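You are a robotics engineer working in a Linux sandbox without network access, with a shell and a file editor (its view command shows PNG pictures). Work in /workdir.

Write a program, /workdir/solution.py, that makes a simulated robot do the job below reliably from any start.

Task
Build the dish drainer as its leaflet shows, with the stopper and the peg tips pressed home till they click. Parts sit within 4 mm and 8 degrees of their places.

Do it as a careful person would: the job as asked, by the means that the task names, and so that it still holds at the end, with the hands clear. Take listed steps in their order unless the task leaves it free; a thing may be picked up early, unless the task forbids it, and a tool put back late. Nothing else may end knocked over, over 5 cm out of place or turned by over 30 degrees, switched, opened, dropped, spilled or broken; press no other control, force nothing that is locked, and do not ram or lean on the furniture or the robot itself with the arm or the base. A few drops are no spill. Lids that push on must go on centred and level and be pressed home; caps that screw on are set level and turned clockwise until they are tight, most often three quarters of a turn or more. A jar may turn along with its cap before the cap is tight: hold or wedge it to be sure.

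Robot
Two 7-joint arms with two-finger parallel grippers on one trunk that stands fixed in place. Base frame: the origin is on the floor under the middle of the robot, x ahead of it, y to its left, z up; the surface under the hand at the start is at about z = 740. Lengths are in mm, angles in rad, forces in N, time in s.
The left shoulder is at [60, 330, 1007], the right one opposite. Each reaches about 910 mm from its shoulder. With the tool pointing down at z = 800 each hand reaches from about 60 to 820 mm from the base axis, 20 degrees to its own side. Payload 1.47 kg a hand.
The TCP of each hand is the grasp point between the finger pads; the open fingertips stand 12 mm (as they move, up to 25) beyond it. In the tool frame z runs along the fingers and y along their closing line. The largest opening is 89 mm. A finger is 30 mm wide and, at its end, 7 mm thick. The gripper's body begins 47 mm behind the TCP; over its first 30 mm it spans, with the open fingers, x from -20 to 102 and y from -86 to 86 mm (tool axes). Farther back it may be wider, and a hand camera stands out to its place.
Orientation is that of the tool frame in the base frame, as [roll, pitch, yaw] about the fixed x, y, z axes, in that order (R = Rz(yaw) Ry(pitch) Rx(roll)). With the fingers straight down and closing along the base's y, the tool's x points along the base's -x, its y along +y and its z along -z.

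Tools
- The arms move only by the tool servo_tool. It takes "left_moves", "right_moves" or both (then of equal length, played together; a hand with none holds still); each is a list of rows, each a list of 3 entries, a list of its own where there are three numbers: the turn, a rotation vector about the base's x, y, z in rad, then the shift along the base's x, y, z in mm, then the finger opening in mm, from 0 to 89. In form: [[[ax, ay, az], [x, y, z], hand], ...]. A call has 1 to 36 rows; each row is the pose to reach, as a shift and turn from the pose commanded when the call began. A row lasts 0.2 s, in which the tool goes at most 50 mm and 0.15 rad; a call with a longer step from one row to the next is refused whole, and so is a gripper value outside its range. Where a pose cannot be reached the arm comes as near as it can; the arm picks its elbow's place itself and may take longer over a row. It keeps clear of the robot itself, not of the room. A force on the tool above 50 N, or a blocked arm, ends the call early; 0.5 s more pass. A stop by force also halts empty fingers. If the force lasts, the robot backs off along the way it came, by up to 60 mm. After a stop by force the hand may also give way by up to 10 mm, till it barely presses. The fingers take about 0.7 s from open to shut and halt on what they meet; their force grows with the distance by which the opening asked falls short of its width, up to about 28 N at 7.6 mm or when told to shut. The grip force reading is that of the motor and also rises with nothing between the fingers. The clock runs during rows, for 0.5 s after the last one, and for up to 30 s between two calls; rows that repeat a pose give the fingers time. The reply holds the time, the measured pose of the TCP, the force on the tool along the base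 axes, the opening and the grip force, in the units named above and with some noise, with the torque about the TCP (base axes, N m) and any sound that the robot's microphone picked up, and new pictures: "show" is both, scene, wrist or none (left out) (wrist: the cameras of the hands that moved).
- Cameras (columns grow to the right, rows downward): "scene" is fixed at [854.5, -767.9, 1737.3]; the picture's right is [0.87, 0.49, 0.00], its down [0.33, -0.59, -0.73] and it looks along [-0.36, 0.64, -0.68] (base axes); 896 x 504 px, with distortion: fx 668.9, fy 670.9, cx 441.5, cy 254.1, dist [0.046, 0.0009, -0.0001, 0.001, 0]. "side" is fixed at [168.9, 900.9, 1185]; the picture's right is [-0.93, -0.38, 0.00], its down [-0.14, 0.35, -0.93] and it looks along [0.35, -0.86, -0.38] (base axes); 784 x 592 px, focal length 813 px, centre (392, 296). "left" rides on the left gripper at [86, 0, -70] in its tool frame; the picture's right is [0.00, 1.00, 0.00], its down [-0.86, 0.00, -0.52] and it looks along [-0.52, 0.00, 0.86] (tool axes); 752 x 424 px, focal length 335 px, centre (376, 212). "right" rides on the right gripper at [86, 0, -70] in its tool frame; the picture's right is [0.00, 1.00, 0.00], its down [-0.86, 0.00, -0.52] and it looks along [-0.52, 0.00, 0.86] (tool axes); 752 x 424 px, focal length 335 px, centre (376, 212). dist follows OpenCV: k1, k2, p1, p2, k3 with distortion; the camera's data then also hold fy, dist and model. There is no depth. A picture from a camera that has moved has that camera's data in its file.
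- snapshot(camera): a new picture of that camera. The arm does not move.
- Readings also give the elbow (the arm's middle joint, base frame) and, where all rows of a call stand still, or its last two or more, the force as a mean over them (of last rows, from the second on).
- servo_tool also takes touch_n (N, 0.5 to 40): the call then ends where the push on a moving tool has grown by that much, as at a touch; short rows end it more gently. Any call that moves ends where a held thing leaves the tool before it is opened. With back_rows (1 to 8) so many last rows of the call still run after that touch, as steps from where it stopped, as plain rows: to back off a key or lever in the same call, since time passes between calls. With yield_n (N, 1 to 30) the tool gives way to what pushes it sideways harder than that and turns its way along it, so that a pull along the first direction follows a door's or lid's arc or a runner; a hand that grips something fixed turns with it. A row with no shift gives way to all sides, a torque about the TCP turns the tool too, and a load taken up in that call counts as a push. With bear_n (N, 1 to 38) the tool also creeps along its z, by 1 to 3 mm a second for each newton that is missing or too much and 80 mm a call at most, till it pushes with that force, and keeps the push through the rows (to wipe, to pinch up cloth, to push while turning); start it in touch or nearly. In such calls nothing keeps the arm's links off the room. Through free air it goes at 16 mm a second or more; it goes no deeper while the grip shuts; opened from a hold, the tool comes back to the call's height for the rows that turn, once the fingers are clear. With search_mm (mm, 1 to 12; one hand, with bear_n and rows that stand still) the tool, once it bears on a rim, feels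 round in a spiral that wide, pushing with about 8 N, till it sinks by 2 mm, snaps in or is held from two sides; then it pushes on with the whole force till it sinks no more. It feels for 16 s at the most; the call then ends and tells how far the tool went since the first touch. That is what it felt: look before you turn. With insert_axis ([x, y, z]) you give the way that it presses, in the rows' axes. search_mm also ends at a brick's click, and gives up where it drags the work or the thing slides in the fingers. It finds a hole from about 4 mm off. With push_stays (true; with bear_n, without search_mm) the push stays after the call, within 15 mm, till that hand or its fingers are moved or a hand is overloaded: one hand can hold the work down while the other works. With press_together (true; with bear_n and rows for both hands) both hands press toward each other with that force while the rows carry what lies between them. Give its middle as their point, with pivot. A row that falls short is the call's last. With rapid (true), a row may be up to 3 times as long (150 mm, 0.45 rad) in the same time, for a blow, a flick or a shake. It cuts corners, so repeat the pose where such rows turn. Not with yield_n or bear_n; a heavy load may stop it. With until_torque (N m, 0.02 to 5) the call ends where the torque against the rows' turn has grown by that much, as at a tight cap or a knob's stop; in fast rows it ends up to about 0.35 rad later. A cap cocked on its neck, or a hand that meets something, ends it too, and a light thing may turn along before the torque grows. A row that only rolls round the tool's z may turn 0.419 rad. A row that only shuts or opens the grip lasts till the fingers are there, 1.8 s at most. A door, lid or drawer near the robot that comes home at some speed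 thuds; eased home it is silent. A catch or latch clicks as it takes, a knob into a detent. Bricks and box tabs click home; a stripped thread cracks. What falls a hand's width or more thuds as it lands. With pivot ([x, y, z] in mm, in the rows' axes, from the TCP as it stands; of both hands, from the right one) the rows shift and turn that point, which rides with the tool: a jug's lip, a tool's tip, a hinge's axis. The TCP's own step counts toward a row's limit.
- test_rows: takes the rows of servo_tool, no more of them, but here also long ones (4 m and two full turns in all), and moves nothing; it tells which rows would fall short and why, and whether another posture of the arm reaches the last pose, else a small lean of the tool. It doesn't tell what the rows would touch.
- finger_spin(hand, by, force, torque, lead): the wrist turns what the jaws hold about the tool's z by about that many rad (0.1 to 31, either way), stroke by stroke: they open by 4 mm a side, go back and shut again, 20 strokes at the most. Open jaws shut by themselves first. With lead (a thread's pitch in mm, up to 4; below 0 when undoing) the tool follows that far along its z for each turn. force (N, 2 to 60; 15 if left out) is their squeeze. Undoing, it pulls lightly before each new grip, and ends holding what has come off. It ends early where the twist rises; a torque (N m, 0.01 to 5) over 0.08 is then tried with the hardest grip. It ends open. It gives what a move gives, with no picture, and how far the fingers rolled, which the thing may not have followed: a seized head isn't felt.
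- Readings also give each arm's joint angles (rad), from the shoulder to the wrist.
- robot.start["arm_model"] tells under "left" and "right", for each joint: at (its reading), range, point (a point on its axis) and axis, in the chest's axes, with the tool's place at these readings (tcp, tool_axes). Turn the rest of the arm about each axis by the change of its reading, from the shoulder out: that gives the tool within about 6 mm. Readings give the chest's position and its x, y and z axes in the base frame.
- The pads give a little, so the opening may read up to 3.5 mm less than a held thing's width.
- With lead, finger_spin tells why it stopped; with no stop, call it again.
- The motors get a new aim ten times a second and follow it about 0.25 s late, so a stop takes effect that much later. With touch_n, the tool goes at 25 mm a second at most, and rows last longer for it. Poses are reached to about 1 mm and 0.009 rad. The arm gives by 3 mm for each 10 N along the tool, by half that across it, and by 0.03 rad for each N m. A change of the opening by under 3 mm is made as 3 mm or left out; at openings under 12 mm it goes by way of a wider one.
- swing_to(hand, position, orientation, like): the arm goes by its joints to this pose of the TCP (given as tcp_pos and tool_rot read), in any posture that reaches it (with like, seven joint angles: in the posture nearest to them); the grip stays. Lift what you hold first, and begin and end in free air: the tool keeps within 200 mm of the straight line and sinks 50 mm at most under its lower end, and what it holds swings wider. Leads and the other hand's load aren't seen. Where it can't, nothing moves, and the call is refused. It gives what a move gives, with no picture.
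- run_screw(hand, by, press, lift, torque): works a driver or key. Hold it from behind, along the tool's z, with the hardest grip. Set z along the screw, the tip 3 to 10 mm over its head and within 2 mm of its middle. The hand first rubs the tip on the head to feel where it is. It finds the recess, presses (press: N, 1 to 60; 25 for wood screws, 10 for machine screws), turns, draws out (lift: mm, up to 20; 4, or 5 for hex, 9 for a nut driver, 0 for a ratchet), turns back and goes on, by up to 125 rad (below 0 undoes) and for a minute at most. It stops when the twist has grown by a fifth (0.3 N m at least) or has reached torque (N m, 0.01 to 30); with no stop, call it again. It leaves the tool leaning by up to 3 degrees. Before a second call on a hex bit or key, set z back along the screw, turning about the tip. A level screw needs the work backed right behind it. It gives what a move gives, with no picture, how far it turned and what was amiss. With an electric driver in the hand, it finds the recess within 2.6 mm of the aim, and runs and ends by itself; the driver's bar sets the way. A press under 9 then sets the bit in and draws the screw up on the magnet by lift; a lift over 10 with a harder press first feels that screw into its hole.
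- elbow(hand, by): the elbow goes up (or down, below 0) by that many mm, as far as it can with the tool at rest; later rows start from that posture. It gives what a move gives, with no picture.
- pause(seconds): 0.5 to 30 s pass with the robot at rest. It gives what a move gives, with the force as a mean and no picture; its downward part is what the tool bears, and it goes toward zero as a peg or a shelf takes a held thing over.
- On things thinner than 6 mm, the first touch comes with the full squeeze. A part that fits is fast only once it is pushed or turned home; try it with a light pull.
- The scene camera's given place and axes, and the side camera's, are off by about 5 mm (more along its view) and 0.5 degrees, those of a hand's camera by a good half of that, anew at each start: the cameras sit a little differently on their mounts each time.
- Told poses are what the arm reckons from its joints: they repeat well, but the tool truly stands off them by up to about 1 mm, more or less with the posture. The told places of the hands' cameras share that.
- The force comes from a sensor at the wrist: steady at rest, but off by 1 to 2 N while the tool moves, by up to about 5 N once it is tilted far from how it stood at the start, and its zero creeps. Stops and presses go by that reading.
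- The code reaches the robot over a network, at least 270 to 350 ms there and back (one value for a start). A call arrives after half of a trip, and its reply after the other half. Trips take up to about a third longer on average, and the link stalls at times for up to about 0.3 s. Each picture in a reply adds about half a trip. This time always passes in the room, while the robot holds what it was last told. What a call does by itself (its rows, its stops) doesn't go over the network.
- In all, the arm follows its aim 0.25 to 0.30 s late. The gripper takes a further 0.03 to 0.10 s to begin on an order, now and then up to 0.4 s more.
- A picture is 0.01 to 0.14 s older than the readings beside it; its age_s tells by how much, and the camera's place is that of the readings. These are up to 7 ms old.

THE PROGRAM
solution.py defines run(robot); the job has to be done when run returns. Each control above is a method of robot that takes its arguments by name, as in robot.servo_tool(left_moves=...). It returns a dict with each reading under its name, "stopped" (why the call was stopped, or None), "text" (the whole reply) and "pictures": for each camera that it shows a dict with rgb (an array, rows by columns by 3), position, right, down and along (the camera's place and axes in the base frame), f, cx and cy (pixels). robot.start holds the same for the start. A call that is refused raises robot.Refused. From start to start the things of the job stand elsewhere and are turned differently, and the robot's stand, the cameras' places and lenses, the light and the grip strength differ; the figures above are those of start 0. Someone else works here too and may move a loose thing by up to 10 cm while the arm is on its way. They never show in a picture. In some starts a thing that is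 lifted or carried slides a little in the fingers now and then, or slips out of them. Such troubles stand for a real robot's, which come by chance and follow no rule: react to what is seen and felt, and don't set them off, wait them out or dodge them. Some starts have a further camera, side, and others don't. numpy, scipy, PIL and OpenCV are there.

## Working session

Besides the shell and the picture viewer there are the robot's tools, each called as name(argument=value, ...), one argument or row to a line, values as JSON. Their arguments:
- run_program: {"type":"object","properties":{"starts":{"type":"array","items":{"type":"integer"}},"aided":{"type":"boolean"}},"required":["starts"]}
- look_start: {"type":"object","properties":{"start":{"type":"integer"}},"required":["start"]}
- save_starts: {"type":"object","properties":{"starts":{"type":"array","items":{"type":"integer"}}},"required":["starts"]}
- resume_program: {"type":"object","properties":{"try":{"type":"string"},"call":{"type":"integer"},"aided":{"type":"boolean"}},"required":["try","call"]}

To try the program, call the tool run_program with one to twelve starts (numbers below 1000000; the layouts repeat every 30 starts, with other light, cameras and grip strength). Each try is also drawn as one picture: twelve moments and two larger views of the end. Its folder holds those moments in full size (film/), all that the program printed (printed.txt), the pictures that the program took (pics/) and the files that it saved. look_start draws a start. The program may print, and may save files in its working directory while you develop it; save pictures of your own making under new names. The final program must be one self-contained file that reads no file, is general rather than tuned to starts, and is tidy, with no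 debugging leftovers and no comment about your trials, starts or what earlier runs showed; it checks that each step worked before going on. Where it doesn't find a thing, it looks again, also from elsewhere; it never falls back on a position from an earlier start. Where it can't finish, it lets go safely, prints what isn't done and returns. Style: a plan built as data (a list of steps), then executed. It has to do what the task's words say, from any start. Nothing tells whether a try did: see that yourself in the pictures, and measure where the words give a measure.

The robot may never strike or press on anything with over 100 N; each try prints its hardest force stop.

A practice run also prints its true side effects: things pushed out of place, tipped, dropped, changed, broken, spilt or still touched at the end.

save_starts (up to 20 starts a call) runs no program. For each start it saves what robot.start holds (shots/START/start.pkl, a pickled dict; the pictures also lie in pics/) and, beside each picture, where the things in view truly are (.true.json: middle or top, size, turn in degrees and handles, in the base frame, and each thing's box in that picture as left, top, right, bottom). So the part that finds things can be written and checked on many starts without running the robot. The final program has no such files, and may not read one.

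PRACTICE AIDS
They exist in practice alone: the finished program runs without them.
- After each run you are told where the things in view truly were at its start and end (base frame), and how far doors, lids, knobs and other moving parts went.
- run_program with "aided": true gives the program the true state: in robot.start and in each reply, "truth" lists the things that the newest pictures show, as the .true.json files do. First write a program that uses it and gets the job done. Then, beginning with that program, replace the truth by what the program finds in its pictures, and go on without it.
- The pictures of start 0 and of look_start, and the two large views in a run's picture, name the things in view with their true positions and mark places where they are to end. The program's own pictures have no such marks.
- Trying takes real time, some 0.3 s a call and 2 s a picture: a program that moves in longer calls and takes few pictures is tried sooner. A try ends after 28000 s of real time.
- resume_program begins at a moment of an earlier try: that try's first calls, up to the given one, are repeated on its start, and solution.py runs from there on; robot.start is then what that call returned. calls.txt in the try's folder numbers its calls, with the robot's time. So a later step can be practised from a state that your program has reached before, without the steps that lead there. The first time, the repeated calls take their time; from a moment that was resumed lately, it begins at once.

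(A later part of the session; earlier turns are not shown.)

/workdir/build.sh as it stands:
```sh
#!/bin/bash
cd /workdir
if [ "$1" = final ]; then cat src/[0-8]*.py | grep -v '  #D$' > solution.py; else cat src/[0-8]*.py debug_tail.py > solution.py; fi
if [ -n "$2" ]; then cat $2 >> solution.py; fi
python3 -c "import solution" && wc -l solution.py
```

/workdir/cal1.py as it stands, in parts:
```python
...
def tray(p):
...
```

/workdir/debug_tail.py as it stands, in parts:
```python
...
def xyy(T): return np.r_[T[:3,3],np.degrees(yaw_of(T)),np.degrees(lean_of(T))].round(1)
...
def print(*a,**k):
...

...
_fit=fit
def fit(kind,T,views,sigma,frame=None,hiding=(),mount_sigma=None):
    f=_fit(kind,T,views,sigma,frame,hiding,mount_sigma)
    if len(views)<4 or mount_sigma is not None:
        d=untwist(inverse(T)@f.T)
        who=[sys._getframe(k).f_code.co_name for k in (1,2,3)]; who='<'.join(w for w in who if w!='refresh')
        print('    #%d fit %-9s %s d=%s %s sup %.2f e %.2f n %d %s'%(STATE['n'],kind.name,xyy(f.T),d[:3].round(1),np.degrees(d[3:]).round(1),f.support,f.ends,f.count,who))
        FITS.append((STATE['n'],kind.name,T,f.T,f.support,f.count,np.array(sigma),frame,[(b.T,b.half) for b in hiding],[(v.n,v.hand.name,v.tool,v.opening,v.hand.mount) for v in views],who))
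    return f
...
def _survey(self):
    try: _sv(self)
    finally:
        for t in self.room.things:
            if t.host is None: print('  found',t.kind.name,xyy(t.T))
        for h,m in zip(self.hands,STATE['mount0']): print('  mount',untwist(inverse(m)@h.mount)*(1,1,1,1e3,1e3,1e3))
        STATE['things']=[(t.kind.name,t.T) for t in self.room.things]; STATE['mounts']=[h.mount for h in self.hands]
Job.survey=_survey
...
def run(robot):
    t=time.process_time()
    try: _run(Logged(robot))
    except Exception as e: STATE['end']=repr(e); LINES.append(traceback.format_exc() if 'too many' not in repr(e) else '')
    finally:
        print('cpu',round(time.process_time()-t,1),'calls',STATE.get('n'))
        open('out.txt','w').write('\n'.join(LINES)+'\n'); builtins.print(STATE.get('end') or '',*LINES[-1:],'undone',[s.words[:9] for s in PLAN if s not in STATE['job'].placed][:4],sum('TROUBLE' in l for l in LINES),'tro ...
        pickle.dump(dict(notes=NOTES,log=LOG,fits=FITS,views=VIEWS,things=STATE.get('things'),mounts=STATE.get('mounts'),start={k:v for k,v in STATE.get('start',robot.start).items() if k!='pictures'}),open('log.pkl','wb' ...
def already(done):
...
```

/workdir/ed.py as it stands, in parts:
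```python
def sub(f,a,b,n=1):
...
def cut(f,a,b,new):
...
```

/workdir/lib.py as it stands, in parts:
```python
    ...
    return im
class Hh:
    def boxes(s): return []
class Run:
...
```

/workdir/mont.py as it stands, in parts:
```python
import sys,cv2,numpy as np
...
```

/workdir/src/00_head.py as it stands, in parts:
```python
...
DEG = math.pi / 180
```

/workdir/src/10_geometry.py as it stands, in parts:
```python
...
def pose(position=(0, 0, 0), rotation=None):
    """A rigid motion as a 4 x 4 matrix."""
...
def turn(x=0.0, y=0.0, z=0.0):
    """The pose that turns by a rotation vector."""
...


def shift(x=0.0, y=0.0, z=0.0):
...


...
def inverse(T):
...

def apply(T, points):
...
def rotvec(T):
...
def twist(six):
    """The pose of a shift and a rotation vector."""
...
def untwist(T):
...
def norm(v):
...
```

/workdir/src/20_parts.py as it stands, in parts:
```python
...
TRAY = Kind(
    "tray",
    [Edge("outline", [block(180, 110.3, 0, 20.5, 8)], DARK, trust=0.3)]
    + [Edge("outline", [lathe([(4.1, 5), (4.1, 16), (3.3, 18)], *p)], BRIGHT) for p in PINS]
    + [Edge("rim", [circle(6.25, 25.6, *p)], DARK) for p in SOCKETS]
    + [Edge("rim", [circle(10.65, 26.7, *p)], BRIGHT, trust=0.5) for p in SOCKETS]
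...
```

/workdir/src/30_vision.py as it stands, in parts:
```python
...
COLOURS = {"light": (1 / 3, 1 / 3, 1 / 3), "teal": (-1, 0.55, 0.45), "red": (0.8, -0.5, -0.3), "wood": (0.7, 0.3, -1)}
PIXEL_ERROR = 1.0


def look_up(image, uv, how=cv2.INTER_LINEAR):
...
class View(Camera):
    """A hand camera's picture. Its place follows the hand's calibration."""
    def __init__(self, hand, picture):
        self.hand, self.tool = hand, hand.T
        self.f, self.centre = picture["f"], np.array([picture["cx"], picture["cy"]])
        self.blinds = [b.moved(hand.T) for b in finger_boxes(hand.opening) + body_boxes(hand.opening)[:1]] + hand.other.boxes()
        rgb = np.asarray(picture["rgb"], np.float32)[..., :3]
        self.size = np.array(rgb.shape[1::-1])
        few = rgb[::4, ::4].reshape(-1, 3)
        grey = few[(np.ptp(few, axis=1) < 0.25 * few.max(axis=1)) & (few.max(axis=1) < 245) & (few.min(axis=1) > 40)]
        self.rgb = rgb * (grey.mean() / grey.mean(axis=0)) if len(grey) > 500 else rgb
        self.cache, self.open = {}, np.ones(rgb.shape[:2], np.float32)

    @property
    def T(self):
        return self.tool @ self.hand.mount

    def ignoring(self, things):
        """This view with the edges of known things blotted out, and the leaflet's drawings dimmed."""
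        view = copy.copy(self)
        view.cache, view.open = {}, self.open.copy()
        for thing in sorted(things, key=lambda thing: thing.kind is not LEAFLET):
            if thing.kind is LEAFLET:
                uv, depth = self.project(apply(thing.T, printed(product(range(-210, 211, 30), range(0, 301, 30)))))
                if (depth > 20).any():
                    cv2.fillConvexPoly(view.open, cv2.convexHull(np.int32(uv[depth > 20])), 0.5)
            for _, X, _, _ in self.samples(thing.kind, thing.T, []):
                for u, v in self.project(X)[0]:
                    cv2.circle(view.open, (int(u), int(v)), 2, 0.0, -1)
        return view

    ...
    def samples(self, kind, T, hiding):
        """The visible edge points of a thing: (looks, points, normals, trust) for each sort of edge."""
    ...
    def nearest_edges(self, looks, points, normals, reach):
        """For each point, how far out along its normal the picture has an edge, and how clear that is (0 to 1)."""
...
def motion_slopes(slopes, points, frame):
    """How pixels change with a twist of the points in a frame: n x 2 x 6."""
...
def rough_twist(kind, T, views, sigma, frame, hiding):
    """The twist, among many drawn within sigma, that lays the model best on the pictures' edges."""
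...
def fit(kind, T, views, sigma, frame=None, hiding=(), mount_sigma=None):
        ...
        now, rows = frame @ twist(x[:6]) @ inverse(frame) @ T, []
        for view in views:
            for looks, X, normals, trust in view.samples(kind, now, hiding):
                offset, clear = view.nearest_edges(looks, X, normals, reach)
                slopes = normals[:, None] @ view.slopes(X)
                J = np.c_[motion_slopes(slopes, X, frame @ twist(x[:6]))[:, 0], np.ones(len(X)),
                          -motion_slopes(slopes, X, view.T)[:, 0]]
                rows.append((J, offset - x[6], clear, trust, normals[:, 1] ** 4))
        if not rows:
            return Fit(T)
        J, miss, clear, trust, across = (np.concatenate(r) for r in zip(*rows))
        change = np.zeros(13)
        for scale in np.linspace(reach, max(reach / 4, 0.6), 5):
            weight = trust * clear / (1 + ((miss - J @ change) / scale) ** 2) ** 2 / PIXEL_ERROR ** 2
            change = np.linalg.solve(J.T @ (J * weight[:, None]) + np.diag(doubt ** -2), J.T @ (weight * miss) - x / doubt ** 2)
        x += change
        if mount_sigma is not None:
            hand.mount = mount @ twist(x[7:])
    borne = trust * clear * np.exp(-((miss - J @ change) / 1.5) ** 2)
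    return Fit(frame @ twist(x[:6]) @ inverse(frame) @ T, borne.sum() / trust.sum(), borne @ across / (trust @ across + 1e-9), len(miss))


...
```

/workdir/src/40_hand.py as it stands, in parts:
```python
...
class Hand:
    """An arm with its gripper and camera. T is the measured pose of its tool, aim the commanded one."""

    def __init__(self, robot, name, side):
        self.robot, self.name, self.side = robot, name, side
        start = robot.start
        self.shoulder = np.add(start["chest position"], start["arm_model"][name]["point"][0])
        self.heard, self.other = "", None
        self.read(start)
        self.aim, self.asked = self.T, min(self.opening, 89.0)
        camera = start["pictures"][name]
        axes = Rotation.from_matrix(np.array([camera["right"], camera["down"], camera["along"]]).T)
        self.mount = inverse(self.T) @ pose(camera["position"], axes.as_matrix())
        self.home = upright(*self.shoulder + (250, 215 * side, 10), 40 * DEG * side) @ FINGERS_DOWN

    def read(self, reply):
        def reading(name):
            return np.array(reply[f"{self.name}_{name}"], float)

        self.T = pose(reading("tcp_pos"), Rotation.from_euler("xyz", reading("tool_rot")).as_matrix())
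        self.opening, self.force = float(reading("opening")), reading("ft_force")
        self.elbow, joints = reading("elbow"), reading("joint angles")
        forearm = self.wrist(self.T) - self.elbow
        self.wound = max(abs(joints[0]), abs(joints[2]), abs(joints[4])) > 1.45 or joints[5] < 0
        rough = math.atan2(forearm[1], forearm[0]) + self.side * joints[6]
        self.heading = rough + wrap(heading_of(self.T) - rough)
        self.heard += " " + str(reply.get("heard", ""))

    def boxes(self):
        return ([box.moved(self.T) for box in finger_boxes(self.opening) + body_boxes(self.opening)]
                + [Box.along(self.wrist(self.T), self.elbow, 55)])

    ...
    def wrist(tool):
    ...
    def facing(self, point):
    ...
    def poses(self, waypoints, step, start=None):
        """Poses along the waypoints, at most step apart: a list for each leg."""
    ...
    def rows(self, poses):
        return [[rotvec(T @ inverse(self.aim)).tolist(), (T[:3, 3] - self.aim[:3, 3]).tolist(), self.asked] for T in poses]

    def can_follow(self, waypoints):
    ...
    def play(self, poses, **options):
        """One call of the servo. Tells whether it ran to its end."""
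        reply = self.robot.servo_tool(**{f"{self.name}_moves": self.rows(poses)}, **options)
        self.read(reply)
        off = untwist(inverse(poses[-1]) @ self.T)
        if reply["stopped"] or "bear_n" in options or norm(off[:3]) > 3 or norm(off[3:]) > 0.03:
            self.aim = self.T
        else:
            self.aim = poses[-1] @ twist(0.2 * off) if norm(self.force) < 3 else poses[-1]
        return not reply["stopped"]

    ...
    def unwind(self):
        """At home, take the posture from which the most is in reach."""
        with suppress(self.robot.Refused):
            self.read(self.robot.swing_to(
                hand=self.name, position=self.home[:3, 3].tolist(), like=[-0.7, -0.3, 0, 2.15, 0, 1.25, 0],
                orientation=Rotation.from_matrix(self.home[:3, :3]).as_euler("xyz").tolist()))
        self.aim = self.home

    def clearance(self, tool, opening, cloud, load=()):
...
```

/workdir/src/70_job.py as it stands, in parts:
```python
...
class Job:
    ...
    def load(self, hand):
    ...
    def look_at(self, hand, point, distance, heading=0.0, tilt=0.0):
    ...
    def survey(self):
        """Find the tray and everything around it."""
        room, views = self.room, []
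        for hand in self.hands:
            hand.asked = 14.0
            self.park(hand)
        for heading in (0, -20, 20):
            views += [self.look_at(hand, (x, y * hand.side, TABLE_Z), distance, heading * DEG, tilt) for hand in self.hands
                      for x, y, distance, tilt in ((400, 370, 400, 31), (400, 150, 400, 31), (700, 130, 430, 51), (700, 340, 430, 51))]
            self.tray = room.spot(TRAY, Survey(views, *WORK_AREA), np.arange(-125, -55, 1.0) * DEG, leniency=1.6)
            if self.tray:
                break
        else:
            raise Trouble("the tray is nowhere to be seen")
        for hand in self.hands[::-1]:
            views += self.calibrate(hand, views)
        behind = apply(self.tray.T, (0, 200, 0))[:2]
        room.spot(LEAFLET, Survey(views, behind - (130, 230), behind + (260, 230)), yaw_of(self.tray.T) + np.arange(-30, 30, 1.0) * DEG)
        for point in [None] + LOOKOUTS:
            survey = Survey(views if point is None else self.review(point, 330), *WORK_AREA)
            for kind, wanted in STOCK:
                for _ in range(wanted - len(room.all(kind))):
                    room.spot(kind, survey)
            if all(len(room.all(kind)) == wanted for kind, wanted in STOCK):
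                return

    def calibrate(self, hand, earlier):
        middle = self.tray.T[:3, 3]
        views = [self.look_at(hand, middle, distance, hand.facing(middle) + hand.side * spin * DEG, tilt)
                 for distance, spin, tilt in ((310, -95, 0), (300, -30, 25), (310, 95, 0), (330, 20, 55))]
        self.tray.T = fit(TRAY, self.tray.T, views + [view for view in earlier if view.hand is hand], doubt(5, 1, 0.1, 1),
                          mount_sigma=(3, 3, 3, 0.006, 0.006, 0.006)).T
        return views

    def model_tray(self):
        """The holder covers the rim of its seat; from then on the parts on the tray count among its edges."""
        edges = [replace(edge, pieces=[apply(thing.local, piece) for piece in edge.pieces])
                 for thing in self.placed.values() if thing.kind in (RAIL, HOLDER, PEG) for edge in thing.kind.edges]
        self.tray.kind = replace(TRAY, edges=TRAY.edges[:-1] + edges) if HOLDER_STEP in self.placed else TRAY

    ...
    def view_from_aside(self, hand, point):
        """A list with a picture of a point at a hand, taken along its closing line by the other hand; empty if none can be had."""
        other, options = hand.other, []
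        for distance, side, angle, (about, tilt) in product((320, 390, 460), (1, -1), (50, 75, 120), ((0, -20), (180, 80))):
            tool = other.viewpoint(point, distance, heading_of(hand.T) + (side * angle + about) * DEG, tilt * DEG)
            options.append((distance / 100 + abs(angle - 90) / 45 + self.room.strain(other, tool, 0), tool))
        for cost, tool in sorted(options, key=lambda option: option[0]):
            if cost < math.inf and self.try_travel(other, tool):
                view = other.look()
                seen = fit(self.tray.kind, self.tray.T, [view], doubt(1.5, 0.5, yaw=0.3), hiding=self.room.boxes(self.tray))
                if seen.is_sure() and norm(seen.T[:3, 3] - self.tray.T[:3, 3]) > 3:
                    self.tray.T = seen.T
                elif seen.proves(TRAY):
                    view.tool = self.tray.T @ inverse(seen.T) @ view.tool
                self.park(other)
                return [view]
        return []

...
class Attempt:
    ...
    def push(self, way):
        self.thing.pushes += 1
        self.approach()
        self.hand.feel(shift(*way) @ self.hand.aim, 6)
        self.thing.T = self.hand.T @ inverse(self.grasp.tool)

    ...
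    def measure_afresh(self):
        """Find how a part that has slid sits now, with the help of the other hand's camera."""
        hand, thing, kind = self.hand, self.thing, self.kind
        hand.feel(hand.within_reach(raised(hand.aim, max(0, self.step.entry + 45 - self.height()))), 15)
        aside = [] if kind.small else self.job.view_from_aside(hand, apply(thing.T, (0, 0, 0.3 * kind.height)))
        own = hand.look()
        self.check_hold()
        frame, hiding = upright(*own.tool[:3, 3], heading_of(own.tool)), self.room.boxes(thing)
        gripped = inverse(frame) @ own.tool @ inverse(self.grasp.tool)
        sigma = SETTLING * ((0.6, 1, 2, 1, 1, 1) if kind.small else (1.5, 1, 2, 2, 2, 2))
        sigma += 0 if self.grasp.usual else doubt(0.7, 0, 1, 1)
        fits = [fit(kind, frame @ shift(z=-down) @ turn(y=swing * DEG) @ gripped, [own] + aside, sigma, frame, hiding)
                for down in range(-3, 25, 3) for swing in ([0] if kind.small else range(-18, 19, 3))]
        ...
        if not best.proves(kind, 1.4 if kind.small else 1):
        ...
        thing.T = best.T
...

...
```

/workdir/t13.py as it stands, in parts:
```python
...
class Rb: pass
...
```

```bash
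cd /workdir && cat > t37.py <<'EOF'
from lib import *
def told(p): return pose(p['position'],Rotation.from_matrix(np.array([p['right'],p['down'],p['along']]).T).as_matrix())
N=pose((86,0,-70),Rotation.from_matrix(np.array([[0,1,0],[-.86,0,-.52],[-.52,0,.86]]).T).as_matrix())
for d in sys.argv[1:]:
    R=Run(d)
    for name in('left','right'):
        vs=[v for v in R.views if v[1]==name]
        D=np.array([untwist(inverse(N)@inverse(v[2])@told(R.log[v[0]-1][2]['pictures'][name])) for v in vs])*(1,1,1,1e3,1e3,1e3)
        print(d,name,len(vs),'mean',D.mean(0),'sd',D.std(0),'start',untwist(inverse(N)@vs[0][4])*(1,1,1,1e3,1e3,1e3))
print({k:v for k,v in R.log[R.views[3][0]-1][2].items()})
print(R.log[R.views[3][0]-2][2]['text'])
print(R.start['arm_model']['left'])
EOF
python3 t37.py '041*43' '041*39' '041*44' '040*34'; cat t13.py t11.py | head -40
```

```text
041*43 left 189 mean [-0.39 -0.13  0.03  0.52 -1.13  0.4 ] sd [0.35 0.38 0.28 1.47 1.02 0.95] start [ 0.52 -0.25  0.11  0.47  1.14  1.67]
041*43 right 164 mean [ 0.05 -0.25 -0.6   1.26 -1.02  0.52] sd [0.25 0.31 0.21 1.11 1.08 0.86] start [ 0.17 -0.01 -0.28 -0.74  2.21  1.2 ]
041*39 left 114 mean [ 0.45 -0.19  0.03  0.45  0.79 -0.41] sd [0.26 0.43 0.28 0.94 0.6  0.73] start [-0.52 -0.7   0.07  1.5  -1.22 -1.07]
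041*39 right 178 mean [-0.1   0.01 -0.6  -0.14  0.51 -0.3 ] sd [0.22 0.26 0.23 0.89 0.84 0.64] start [-0.02 -0.25 -0.6   0.64 -0.94 -1.48]
041*44 left 56 mean [ 0.23 -0.64 -0.16 -0.04  0.05  0.78] sd [0.49 0.38 0.26 0.78 0.73 0.71] start [-0.94  0.12  0.19  0.36  0.83 -0.21]
041*44 right 65 mean [ 0.04  0.14 -0.43 -0.24 -0.72  0.39] sd [0.29 0.28 0.23 0.79 0.77 0.74] start [-0.11 -0.06 -0.59  2.14 -0.67  1.82]
040*34 left 70 mean [-0.36  0.06  0.18  0.   -0.06  1.03] sd [0.41 0.33 0.34 1.31 0.98 0.75] start [ 0.71 -0.31  0.51  1.3   0.21  1.01]
040*34 right 85 mean [-0.01 -0.33 -0.74 -0.21 -0.54  0.91] sd [0.24 0.32 0.24 0.69 0.73 0.71] start [ 0.17  0.65 -0.31  0.72 -0.81  0.84]
{'stopped': None, 'text': 'taken', 'taken': '', 'pictures': {'left': {'position': array([ 553.2,  341.9, 1144.4]), 'right': array([-0., -1.,  0.]), 'down': array([-0.94,  0.  , -0.34]), 'along': array([ 0.34, -0.  , -0.94]), 'f': 334.9, 'cx': 376.0, 'cy': 212.0, 'age_s': 0.032}}}
t: 30.7
left_tcp_pos: [553.1, 340.6, 1033.4]
left_tool_rot: [3.138, -0.888, 0.004]
left_ft_force: [0.3, -0.4, 0.2]
left_wrist_torque: [0.06, 0.06, 0.09]
left_opening: 14.4
left_finger_force: 0.0
left_joint angles: [-0.017, -0.356, 0.052, 2.646, 0.318, -0.038, -0.281]
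left_elbow: [6.9, 325.9, 1300.0]
right_tcp_pos: [310.0, -544.7, 1017.4]
right_tool_rot: [-3.138, -0.001, -0.703]
right_ft_force: [-0.3, 0.1, -0.4]
right_wrist_torque: [-0.01, -0.05, -0.01]
right_opening: 13.6
right_finger_force: 0.1
right_joint angles: [-0.677, -0.51, -0.028, 2.374, -0.01, 1.276, 0.003]
right_elbow: [-17.0, -270.0, 1287.9]
left joints allow a turn about the tool's z of: [4.014, -4.189]
chest position: [-0.1, 0.1, 1007.1]
chest axes: [[1.0, 0.0, 0.0], [0.0, 1.0, 0.0], [0.0, 0.0, 1.0]]
{'at': [-0.46426, 0.13282, -0.26721, 1.72089, 0.03613, 1.29294, 2.40279], 'range': [[-3.05433, 3.05433], [-2.02458, 2.05949], [-3.05433, 3.05433], [-0.05236, 3.15905], [-3.05433, 3.05433], [-1.65806, 3.10669], [-3.05433, 3.05433]], 'point': [[60.0, 330.0, 0.0], [60.0, 330.0, 0.0], [94.7, 347.4, 290.4], [133.4, 382.2, 283.7], [394.4, 616.3, 264.2], [394.4, 616.3, 264.2], [450.5, 667.5, 167.2]], 'axis': [[0.0, 0.0, -1.0], [-0.4478, 0.8942, 0.0], [-0.1184, -0.0593, -0.9912], [-0.6658, 0.7453, 0.035], [-0.7107, -0.6478, 0.2745], [-0.6736, 0.7391, 0.0002], [0.0002, 0.0, 1.0]], 'slides': [False, False, False, False, False, False, False], 'tcp': [450.5, 667.5, 17.4], 'tool_axes': [[-1.0, -0.0003, 0.0002], [-0.0003, 1.0, 0.0], [-0.0002, 0.0, -1.0]]}
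from t11 import *
import lib
class Rb: pass
def hands_of(R):
    rb=Rb(); rb.start=dict(R.start); rb.start['pictures']={n:dict(right=(1,0,0),down=(0,1,0),along=(0,0,1),position=(0,0,0)) for n in('left','right')}
    L,Rr=Hand(rb,'left',1),Hand(rb,'right',-1); L.other,Rr.other=Rr,L; return L,Rr
def show(h): return '%s %s %s cost %.1f %s'%(h.hand.name,'usual' if h.grasp.usual else 'odd',xyy(h.pick@h.grasp.tool),h.cost,"drag %s"%h.way.round() if h.way is not None else "relay %s"%xyy(h.rest) if h.rest is not None else "pass" if h.place is None else "put")
def plan(room,hands,th,goal,entry):
    t=time.time(); p=Planner(room,hands,th,goal,entry); h=p.first(); out=[]
    if h: out.append('tilt %d'%np.degrees(math.atan2((th.T@h.grasp.tool)[2,0],-(th.T@h.grasp.tool)[2,2])))
    k=0
    while h:
        out.append(show(h))
        if h.place is not None or h.way is not None or h.rest is not None: break
        h=(p.passes(h.hand,h.grasp,80,k>0) or [None])[0]; k+=1
    return ' | '.join(out) or 'NONE', round(time.time()-t,1)
if __name__=='__main__':
  sel=[int(a) for a in sys.argv[1].split(',')] if sys.argv[1]!='-' else None
  for R,(name,T,ns,known) in cases(sys.argv[2:]):
    if sel and ns[0] not in sel: continue
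    room=Room(); room.things=[Thing(KINDS[n],t) for n,t in known]; th=Thing(KINDS[name],T)
    views=[R.view(n).ignoring(room.things) for n in ns]; t=time.time()
    f=room.discover(th,views,T[:3,3]); th.T=f.T; ok=round(f.support,2); room.things.append(th)
    print(R.d[5:],ns[0],name,ok,xyy(th.T@th.kind.middle),round(time.time()-t,1),'s',flush=True)
    tray=room.all(TRAY)[0]; step=next(s for s in PLAN if s.kind is th.kind and not any(norm(t.T[:3,3]-(tray.T@s.place)[:3,3])<8 for t in room.all(th.kind)))
    print('     ',*plan(room,hands_of(R),th,tray.T@step.place,step.entry),flush=True)
from lib import *
import itertools
def cases(pats):
    for d in pats:
        for dd in sorted(glob.glob('runs/'+d)):
            try: R=Run(dd)
            except Exception as e: continue
            for note in getattr(R,'notes',[]): yield R,note
if __name__=='__main__':
    ims=[]
    for R,(name,T,ns,known) in cases(sys.argv[1:]):
        v=R.view(ns[0]); im=draw(v.ignoring([]),[(KINDS[n],t) for n,t in known],scale=0.62); cv2.putText(im,'%s %s %d'%(R.d[5:],name,ns[0]),(3,14),0,0.5,(0,255,255),1); ims.append(im)
    mont(ims,cols=3)
```

```bash
cd /workdir && cp -r src src_bak_041 && cp debug_tail.py debug_tail_041.py && cp lib.py lib_041.py && cat > e.py <<'EOF'
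from ed import *
f='30_vision.py'
sub(f,'''PIXEL_ERROR = 1.0
''','''PIXEL_ERROR = 1.0
ARM_DOUBT = np.repeat([3.0, 0.006, 0.002], [3, 3, 7])
''')
sub(f,'''        self.hand, self.tool = hand, hand.T
''','''        self.hand, self.told = hand, hand.told @ hand.mount
        self.sway = np.c_[np.eye(6), hand.sway(self.told)]
        self.place()
''')
cut(f,'''    @property
    def T(self):
        return self.tool @''','''    def ignoring''','''    def place(self):
        self.T = self.told @ twist(self.sway @ self.hand.errors)

''')
cut(f,'def fit(kind','''        if not rows:''','''def fit(kind, T, views, sigma, frame=None, hiding=(), hands=()):
    """Refine a pose on the pictures' edges; sigma is the doubt about it, as a twist in frame.

    The hands that are given are calibrated along with it.
    """
    frame, hiding = T if frame is None else frame, list(hiding)
    doubt = np.maximum(np.r_[sigma, 0.3, np.tile(ARM_DOUBT, len(hands))], 1e-5)
    x = np.zeros(len(doubt))
    if not hands:
        x[:6] = rough_twist(kind, T, views, doubt[:6], frame, hiding)
    for reach in (12.0, 9.0, 6.0, 4.0, 3.0, 2.0, 2.0) if hands else (4.0, 3.0, 2.0, 2.0):
        now, rows = frame @ twist(x[:6]) @ inverse(frame) @ T, []
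        for view in views:
            for looks, X, normals, trust in view.samples(kind, now, hiding):
                offset, clear = view.nearest_edges(looks, X, normals, reach)
                slopes = normals[:, None] @ view.slopes(X)
                J = [motion_slopes(slopes, X, frame @ twist(x[:6]))[:, 0], np.ones((len(X), 1))]
                J += [-motion_slopes(slopes, X, view.T)[:, 0] @ view.sway * (hand is view.hand) for hand in hands]
                rows.append((np.hstack(J), offset - x[6], clear, trust, normals[:, 1] ** 4))
''')
sub(f,'change = np.zeros(13)','change = np.zeros(len(x))')
sub(f,'''        if mount_sigma is not None:
            hand.mount = mount @ twist(x[7:])
''','''        for hand, errors in zip(hands, x[7:].reshape(-1, len(ARM_DOUBT))):
            hand.errors = errors.copy()
            for view in views:
                view.place()
''')
f='40_hand.py'
sub(f,'''    """An arm with its gripper and camera. T is the measured pose of its tool, aim the commanded one."""
''','''    """An arm with its gripper and camera. T is the measured pose of its tool, aim the commanded one.

    errors holds the calibration: the camera's twist on its mount, then the offset of each joint.
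    The tool truly stands off its told pose by bias.
    """
''')
sub(f,'''        self.shoulder = np.add(start["chest position"], start["arm_model"][name]["point"][0])
        self.heard, self.other = "", None
''','''        self.chest, self.model = pose(start["chest position"], np.transpose(start["chest axes"])), start["arm_model"][name]
        self.shoulder = apply(self.chest, self.model["point"][0])
        self.heard, self.other, self.errors = "", None, np.zeros(len(ARM_DOUBT))
''')
sub(f,'''        self.T = pose(reading("tcp_pos"), Rotation.from_euler("xyz", reading("tool_rot")).as_matrix())
        self.opening, self.force = float(reading("opening")), reading("ft_force")
        self.elbow, joints = reading("elbow"), reading("joint angles")
        forearm = self.wrist(self.T) - self.elbow
        self.wound = max(abs(joints[0]), abs(joints[2]), abs(joints[4])) > 1.45 or joints[5] < 0
        rough = math.atan2(forearm[1], forearm[0]) + self.side * joints[6]
''','''        self.opening, self.force = float(reading("opening")), reading("ft_force")
        self.elbow, self.joints = reading("elbow"), reading("joint angles")
        self.told = pose(reading("tcp_pos"), Rotation.from_euler("xyz", reading("tool_rot")).as_matrix())
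        self.bias = twist(self.sway(self.told) @ self.errors[6:])
        self.T = self.told @ self.bias
        forearm = self.wrist(self.T) - self.elbow
        self.wound = np.abs(self.joints[[0, 2, 4]]).max() > 1.45 or self.joints[5] < 0
        rough = math.atan2(forearm[1], forearm[0]) + self.side * self.joints[6]
''')
sub(f,'''    def boxes(self):
        return ([box''','''    def sway(self, frame):
        """How a small turn of each joint twists a frame that rides on the tool: 6 x 7."""
        link, columns = inverse(frame) @ self.chest, []
        for at, point, axis, angle in zip(*(np.array(self.model[key]) for key in ("at", "point", "axis")), self.joints):
            way = link[:3, :3] @ axis
            columns.append(np.r_[np.cross(apply(link, point), way), way])
            link = link @ shift(*point) @ turn(*axis * (angle - at)) @ shift(*-point)
        return np.transpose(columns)

    def boxes(self):
        return ([box''')
sub(f,'''        return [[rotvec(T @ inverse(self.aim)).tolist(), (T[:3, 3] - self.aim[:3, 3]).tolist(), self.asked] for T in poses]
''','''        start, *poses = [self.aim, *poses] @ inverse(self.bias)
        return [[rotvec(T @ inverse(start)).tolist(), (T[:3, 3] - start[:3, 3]).tolist(), self.asked] for T in poses]
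''')
sub(f,'''        reply = self.robot.servo_tool(**{f"{self.name}_moves": self.rows(poses)}, **options)
        self.read(reply)
        off = untwist(inverse(poses[-1]) @ self.T)
''','''        end = poses[-1] @ inverse(self.bias)
        reply = self.robot.servo_tool(**{f"{self.name}_moves": self.rows(poses)}, **options)
        self.read(reply)
        off = untwist(inverse(end) @ self.told)
''')
sub(f,'''            self.aim = poses[-1] @ twist(0.2 * off) if norm(self.force) < 3 else poses[-1]
''','''            self.aim = end @ twist(0.2 * off * (norm(self.force) < 3)) @ self.bias
''')
sub(f,'''        with suppress(self.robot.Refused):
            self.read(self.robot.swing_to(
                hand=self.name, position=self.home[:3, 3].tolist(), like=[-0.7, -0.3, 0, 2.15, 0, 1.25, 0],
                orientation=Rotation.from_matrix(self.home[:3, :3]).as_euler("xyz").tolist()))
        self.aim = self.home
''','''        told = self.home @ inverse(self.bias)
        with suppress(self.robot.Refused):
            self.read(self.robot.swing_to(
                hand=self.name, position=told[:3, 3].tolist(), like=[-0.7, -0.3, 0, 2.15, 0, 1.25, 0],
                orientation=Rotation.from_matrix(told[:3, :3]).as_euler("xyz").tolist()))
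            self.aim = told @ self.bias
''')
f='70_job.py'
sub(f,'''        for hand in self.hands[::-1]:
            views += self.calibrate(hand, views)
''','''        views += [view for hand in self.hands[::-1] for view in self.circle_tray(hand)]
        self.tray.T = fit(TRAY, self.tray.T, views, doubt(5, 1, 0.1, 1), hands=self.hands).T
''')
cut(f,'    def calibrate(self','    def model_tray','''    def circle_tray(self, hand):
        """Pictures of the tray from postures that differ enough to calibrate the hand."""
        middle = self.tray.T[:3, 3]
        return [self.look_at(hand, middle, distance, hand.facing(middle) + hand.side * spin * DEG, tilt)
                for distance, spin, tilt in ((310, -95, 0), (300, -30, 25), (310, 95, 0), (330, 20, 55))]

''')
sub(f,'view.tool = self.tray.T @ inverse(seen.T) @ view.tool','view.T = self.tray.T @ inverse(seen.T) @ view.T')
s=open('src/'+f).read().replace('view.tool','self.hand.T').replace('own.tool','hand.T'); open('src/'+f,'w').write(s)

f='/workdir/debug_tail.py'
sub(f,'''hiding=(),mount_sigma=None):
    f=_fit(kind,T,views,sigma,frame,hiding,mount_sigma)
    if len(views)<4 or mount_sigma is not None:''','''hiding=(),hands=()):
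    f=_fit(kind,T,views,sigma,frame,hiding,hands)
    if len(views)<4 or hands:''')
sub(f,'v.hand.name,v.tool,v.opening,v.hand.mount','v.hand.name,v.T,v.opening,v.hand.mount')
sub(f,"print('  mount',untwist(inverse(m)@h.mount)*(1,1,1,1e3,1e3,1e3))","print('  mount',(h.errors*np.repeat([1,1e3],[3,10])).round(1))")
sub(f,"STATE['mounts']=[h.mount for h in self.hands]","STATE['mounts']=[h.mount for h in self.hands]; STATE['errors']=[h.errors for h in self.hands]")
sub(f,"mounts=STATE.get('mounts'),","mounts=STATE.get('mounts'),errors=STATE.get('errors'),")
f='/workdir/lib.py'
cut(f,'class Hh:','KINDS=','''class Rb: pass
def hands_of(R):
    rb=Rb(); rb.start=dict(R.start); rb.start['pictures']={n:dict(right=(1,0,0),down=(0,1,0),along=(0,0,1),position=(0,0,0)) for n in('left','right')}
    L,Rr=Hand(rb,'left',1),Hand(rb,'right',-1); L.other,Rr.other=Rr,L
    for k,h in enumerate((L,Rr)):
        if R.mounts: h.mount=R.mounts[k]
        if getattr(R,'errors',None): h.errors=R.errors[k]
    return L,Rr
class Run:
    def __init__(s,d):
        if not d.startswith('runs'): d=sorted(glob.glob('/workdir/runs/'+d))[-1]
        s.d=d; s.__dict__.update(pickle.load(open(d+'/log.pkl','rb')))
        s.hands=dict(zip(('left','right'),hands_of(s)))
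        s.by={v[0]:v for v in s.views}
        files=sorted((f for f in glob.glob(d+'/pics/*.png') if '/000_' not in f and ('left' in f or 'right' in f)),key=lambda f:int(f.split('/')[-1].split('_')[0]))[-len(s.views):]; s.files={v[0]:f for v,f in zip(s.views,files)}
    def view(s,n):
        name=s.by[n][1]; h=s.hands[name]
        p=dict(next(l[2]['pictures'][name] for l in s.log[n-1::-1] if name in l[2].get('pictures',{}))); p['rgb']=cv2.imread(s.files[n])[...,::-1]
        r=next(l[2] for l in s.log[n-1::-1] if name+'_tcp_pos' in l[2]); h.read(r); h.other.read(r)
        v=View(h,p); v.n=n; v.p=p; v.tool=h.T; return v
    def survey_views(s): return [s.view(v[0]) for v in s.views[:16]]
''')
cut('/workdir/t13.py','class Rb','def show','')
EOF
python3 e.py && ./build.sh && grep -n 'hand.T' src/70_job.py | grep -n 'self.hand.T\|hand.T' | head -30
cat > t38.py <<'EOF'
from lib import *
import lib
def told(p): return pose(p['position'],Rotation.from_matrix(np.array([p['right'],p['down'],p['along']]).T).as_matrix())
for d in sorted(sum((glob.glob('runs/'+a) for a in sys.argv[1:]),[])):
    R=Run(d); cal=[f for f in R.fits if f[10].startswith('calibrate')]; hs=list(R.hands.values())
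    for h in hs: h.mount=next(x[4] for x in R.views if x[1]==h.name)
    T0=cal[0][2]; true=np.array([round((T0[0,3]-2)/50)*50+2,round((T0[1,3]-15)/50)*50+15,740,-90,0]); print(d[5:],'old',xyy(cal[-1][3])-true,[round(c[4],2) for c in cal])
    for mode,j in(('A',1e-5),('A',.002),('A',.001),('B',.002)):
        for h in hs: h.errors=np.zeros(13)
        vs=[R.view(v[0]) for v in R.views if v[0]<=cal[-1][0]]; ARM_DOUBT[6:]=j
        if mode=='B':
            for v in vs: v.told=told(v.p); v.place()
        f=fit(TRAY,T0,vs,doubt(5,1,.1,1),hands=hs)
        print('   ',mode,j,xyy(f.T)-true,round(f.support,3),*[(h.errors[6:]*1e3).round(1) for h in hs])
EOF
time python3 t38.py '041*'
```

```text
2216 solution.py
1:152:            tool = other.viewpoint(point, distance, heading_of(hand.T) + (side * angle + about) * DEG, tilt * DEG)
2:391:        if not hand.feel(self.on_part(), 6) and (self.upright or norm(hand.T[:3, 3] - self.on_part()[:3, 3]) > 2):
3:398:        self.thing.T = self.hand.T @ inverse(self.grasp.tool)
4:420:        pinch = self.hand.T @ shift(z=fingertip(self.grasp.width) - 4)
5:447:        midway, loose = (fit(self.kind, T, [view], SETTLING * (1, play, 1, 1, 1, 1), self.hand.T, self.room.boxes(self.thing))
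6:458:        seen = self.fit_held(self.hand.T @ self.held, view)
7:470:        frame, hiding = upright(*hand.T[:3, 3], heading_of(hand.T)), self.room.boxes(thing)
8:471:        gripped = inverse(frame) @ hand.T @ inverse(self.grasp.tool)
9:482:        self.held, self.seen_as, self.least_ends = thing.local, inverse(hand.T) @ alone.T, min(self.least_ends, 0.6 * alone.ends)
10:496:            near = upright(*self.job.goal(step)[:3, 3], heading_of(hand.T)) @ shift(x=length)
041_start39 old [ 1.3 -0.1  0.5  0.1  0.1] [np.float64(0.78), np.float64(0.88)]
    A 1e-05 [ 0.6 -0.1  0.7  0.1  0.1] 0.795 [ 0.  0.  0.  0.  0.  0. -0.] [-0. -0. -0. -0. -0. -0.  0.]
    A 0.002 [ 0.1 -0.2  0.1  0.1  0. ] 0.856 [-1.9  1.1  2.5  0.4  1.5  0.3 -0. ] [ 1.7  1.1 -1.7 -0.5 -0.3  0.1  0. ]
    A 0.001 [ 0.1 -0.3  0.2  0.   0. ] 0.854 [-1.   0.6  1.8  0.6  1.3  0.2  0. ] [ 1.   1.1 -1.3 -0.5 -0.1  0.2  0. ]
    B 0.002 [ 0.1 -0.9  0.2  0.   0. ] 0.86 [-0.8  0.8  1.   0.2  0.5 -0.3 -0. ] [-0.9  1.2 -0.9  0.1  0.3 -0.6 -0.1]
041_start41 old [-2.3  0.   0.   0.   0.2] [np.float64(0.85), np.float64(0.81)]
    A 1e-05 [-1.1  0.1 -0.5  0.   0. ] 0.717 [-0. -0. -0. -0. -0. -0.  0.] [ 0.  0.  0.  0. -0.  0.  0.]
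    A 0.002 [-0.4  0.2  0.1  0.1  0.1] 0.887 [ 1.7 -5.2 -2.5  2.7  0.8 -4.5  0.8] [ 0.4  0.7  1.  -0.6  0.9 -1.1 -0.2]
    A 0.001 [-0.7  0.2  0.1  0.1  0.1] 0.882 [ 0.3 -3.3 -1.5  1.9  0.9 -3.8  0.2] [ 1.   0.7  0.8 -0.4  0.9 -1.  -0. ]
    B 0.002 [ 0.9 -1.2  0.3 -0.1  0.1] 0.898 [ 3.3 -6.9 -2.   1.7  1.9 -4.8  0.7] [ 1.2  0.3 -1.4 -0.5 -0.9 -0.9  0.1]
041_start42 old [-0.1 -0.2  0.   0.   0.1] [np.float64(0.79), np.float64(0.83)]
    A 1e-05 [-0.1 -0.5 -0.1  0.   0.1] 0.793 [ 0.  0.  0. -0.  0. -0. -0.] [ 0. -0.  0. -0.  0. -0.  0.]
    A 0.002 [-0.4 -0.1 -0.6  0.   0.1] 0.817 [ 0.2  0.6 -0.4  0.4  0.8 -0.2 -0.3] [ 1.3  0.1 -0.3  0.4  0.6 -0.9  0.2]
    A 0.001 [-0.4 -0.2 -0.5  0.   0.1] 0.817 [ 0.2  0.6 -0.3  0.3  0.8 -0.2 -0.1] [ 0.9  0.2 -0.1  0.3  0.6 -0.8  0.1]
    B 0.002 [ 0.5 -0.6  0.7 -0.1  0. ] 0.823 [ 2.5 -0.7 -0.6 -0.2 -0.3  0.1 -0.1] [-0.  -0.4  0.1  0.1  0.5 -0.9  0.4]
041_start43 old [ 0.2 -0.6  0.6  0.   0.1] [np.float64(0.54), np.float64(0.86)]
    A 1e-05 [ 2.4  0.4 -2.7  0.1  0.1] 0.607 [-0. -0. -0. -0. -0. -0.  0.] [ 0.  0. -0.  0.  0.  0.  0.]
    A 0.002 [ 0.8 -1.1  0.6 -0.1  0.1] 0.837 [ 0.2  0.8 -0.  -1.6 -0.6  0.2  0.4] [-0.2  7.4 -1.9 -4.7  4.2  6.8  0. ]
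    A 0.001 [ 1.1 -1.   0.8  0.   0.1] 0.825 [-0.1  0.1 -0.3 -1.6 -0.2  0.   0.1] [ 0.9  3.9 -2.8 -2.7  4.3  5.9 -0. ]
    B 0.002 [0.1 0.7 0.5 0.  0.1] 0.845 [-1.   0.1  0.5 -0.  -0.1  0.3  0.4] [ 2.1  8.7 -1.6 -5.2  3.7  6.4 -0. ]
041_start44 old [0.4 0.2 1.  0.2 0.1] [np.float64(0.81), np.float64(0.84)]
    A 1e-05 [ 0.6 -0.4 -0.4  0.   0. ] 0.776 [ 0. -0.  0. -0. -0. -0. -0.] [ 0. -0.  0. -0.  0. -0. -0.]
    A 0.002 [ 0.2 -0.3 -0.3  0.   0.1] 0.838 [-0.2  1.4  1.4 -0.2 -1.4 -0.8 -0.1] [-0.2  0.6  1.7 -0.7  0.1  0.6 -1. ]
    A 0.001 [ 0.3 -0.3 -0.1  0.   0.1] 0.837 [ 0.2  0.9  1.2 -0.1 -1.3 -0.8 -0. ] [ 0.3 -0.1  1.3 -0.5  0.   0.5 -0.3]
    B 0.002 [ 0.3 -0.7 -0.1  0.   0.1] 0.843 [-0.7  1.1  1.1  0.1 -0.6 -0.9 -0.1] [-0.5  1.1  1.  -1.2 -0.5  0.5 -0.9]
041_start45 old [ 0.3 -0.2  0.2  0.1  0.1] [np.float64(0.77), np.float64(0.83)]
    A 1e-05 [ 0.2 -0.5 -0.2  0.   0.1] 0.782 [ 0.  0.  0.  0.  0. -0. -0.] [ 0. -0.  0. -0.  0. -0.  0.]
    A 0.002 [0.7 0.2 0.  0.1 0.1] 0.805 [-0.5  0.5 -0.4 -0.3  0.2 -0.2 -0.6] [ 0.2  0.2  0.8 -1.9  0.3 -0.2  0.2]
    A 0.001 [0.6 0.  0.  0.1 0.1] 0.804 [-0.2  0.4 -0.4 -0.3  0.2 -0.2 -0.2] [ 0.4 -0.1  0.5 -1.5  0.2 -0.2  0.1]
    B 0.002 [ 1.  -0.8  0.6  0.1  0.2] 0.809 [-0.4 -0.1 -0.1 -0.4 -0.9  0.6 -0.4] [-1.3  0.   1.  -1.5  1.1 -0.6  0.2]
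real	0m38.280s
user	0m53.164s
sys	0m0.328s
```

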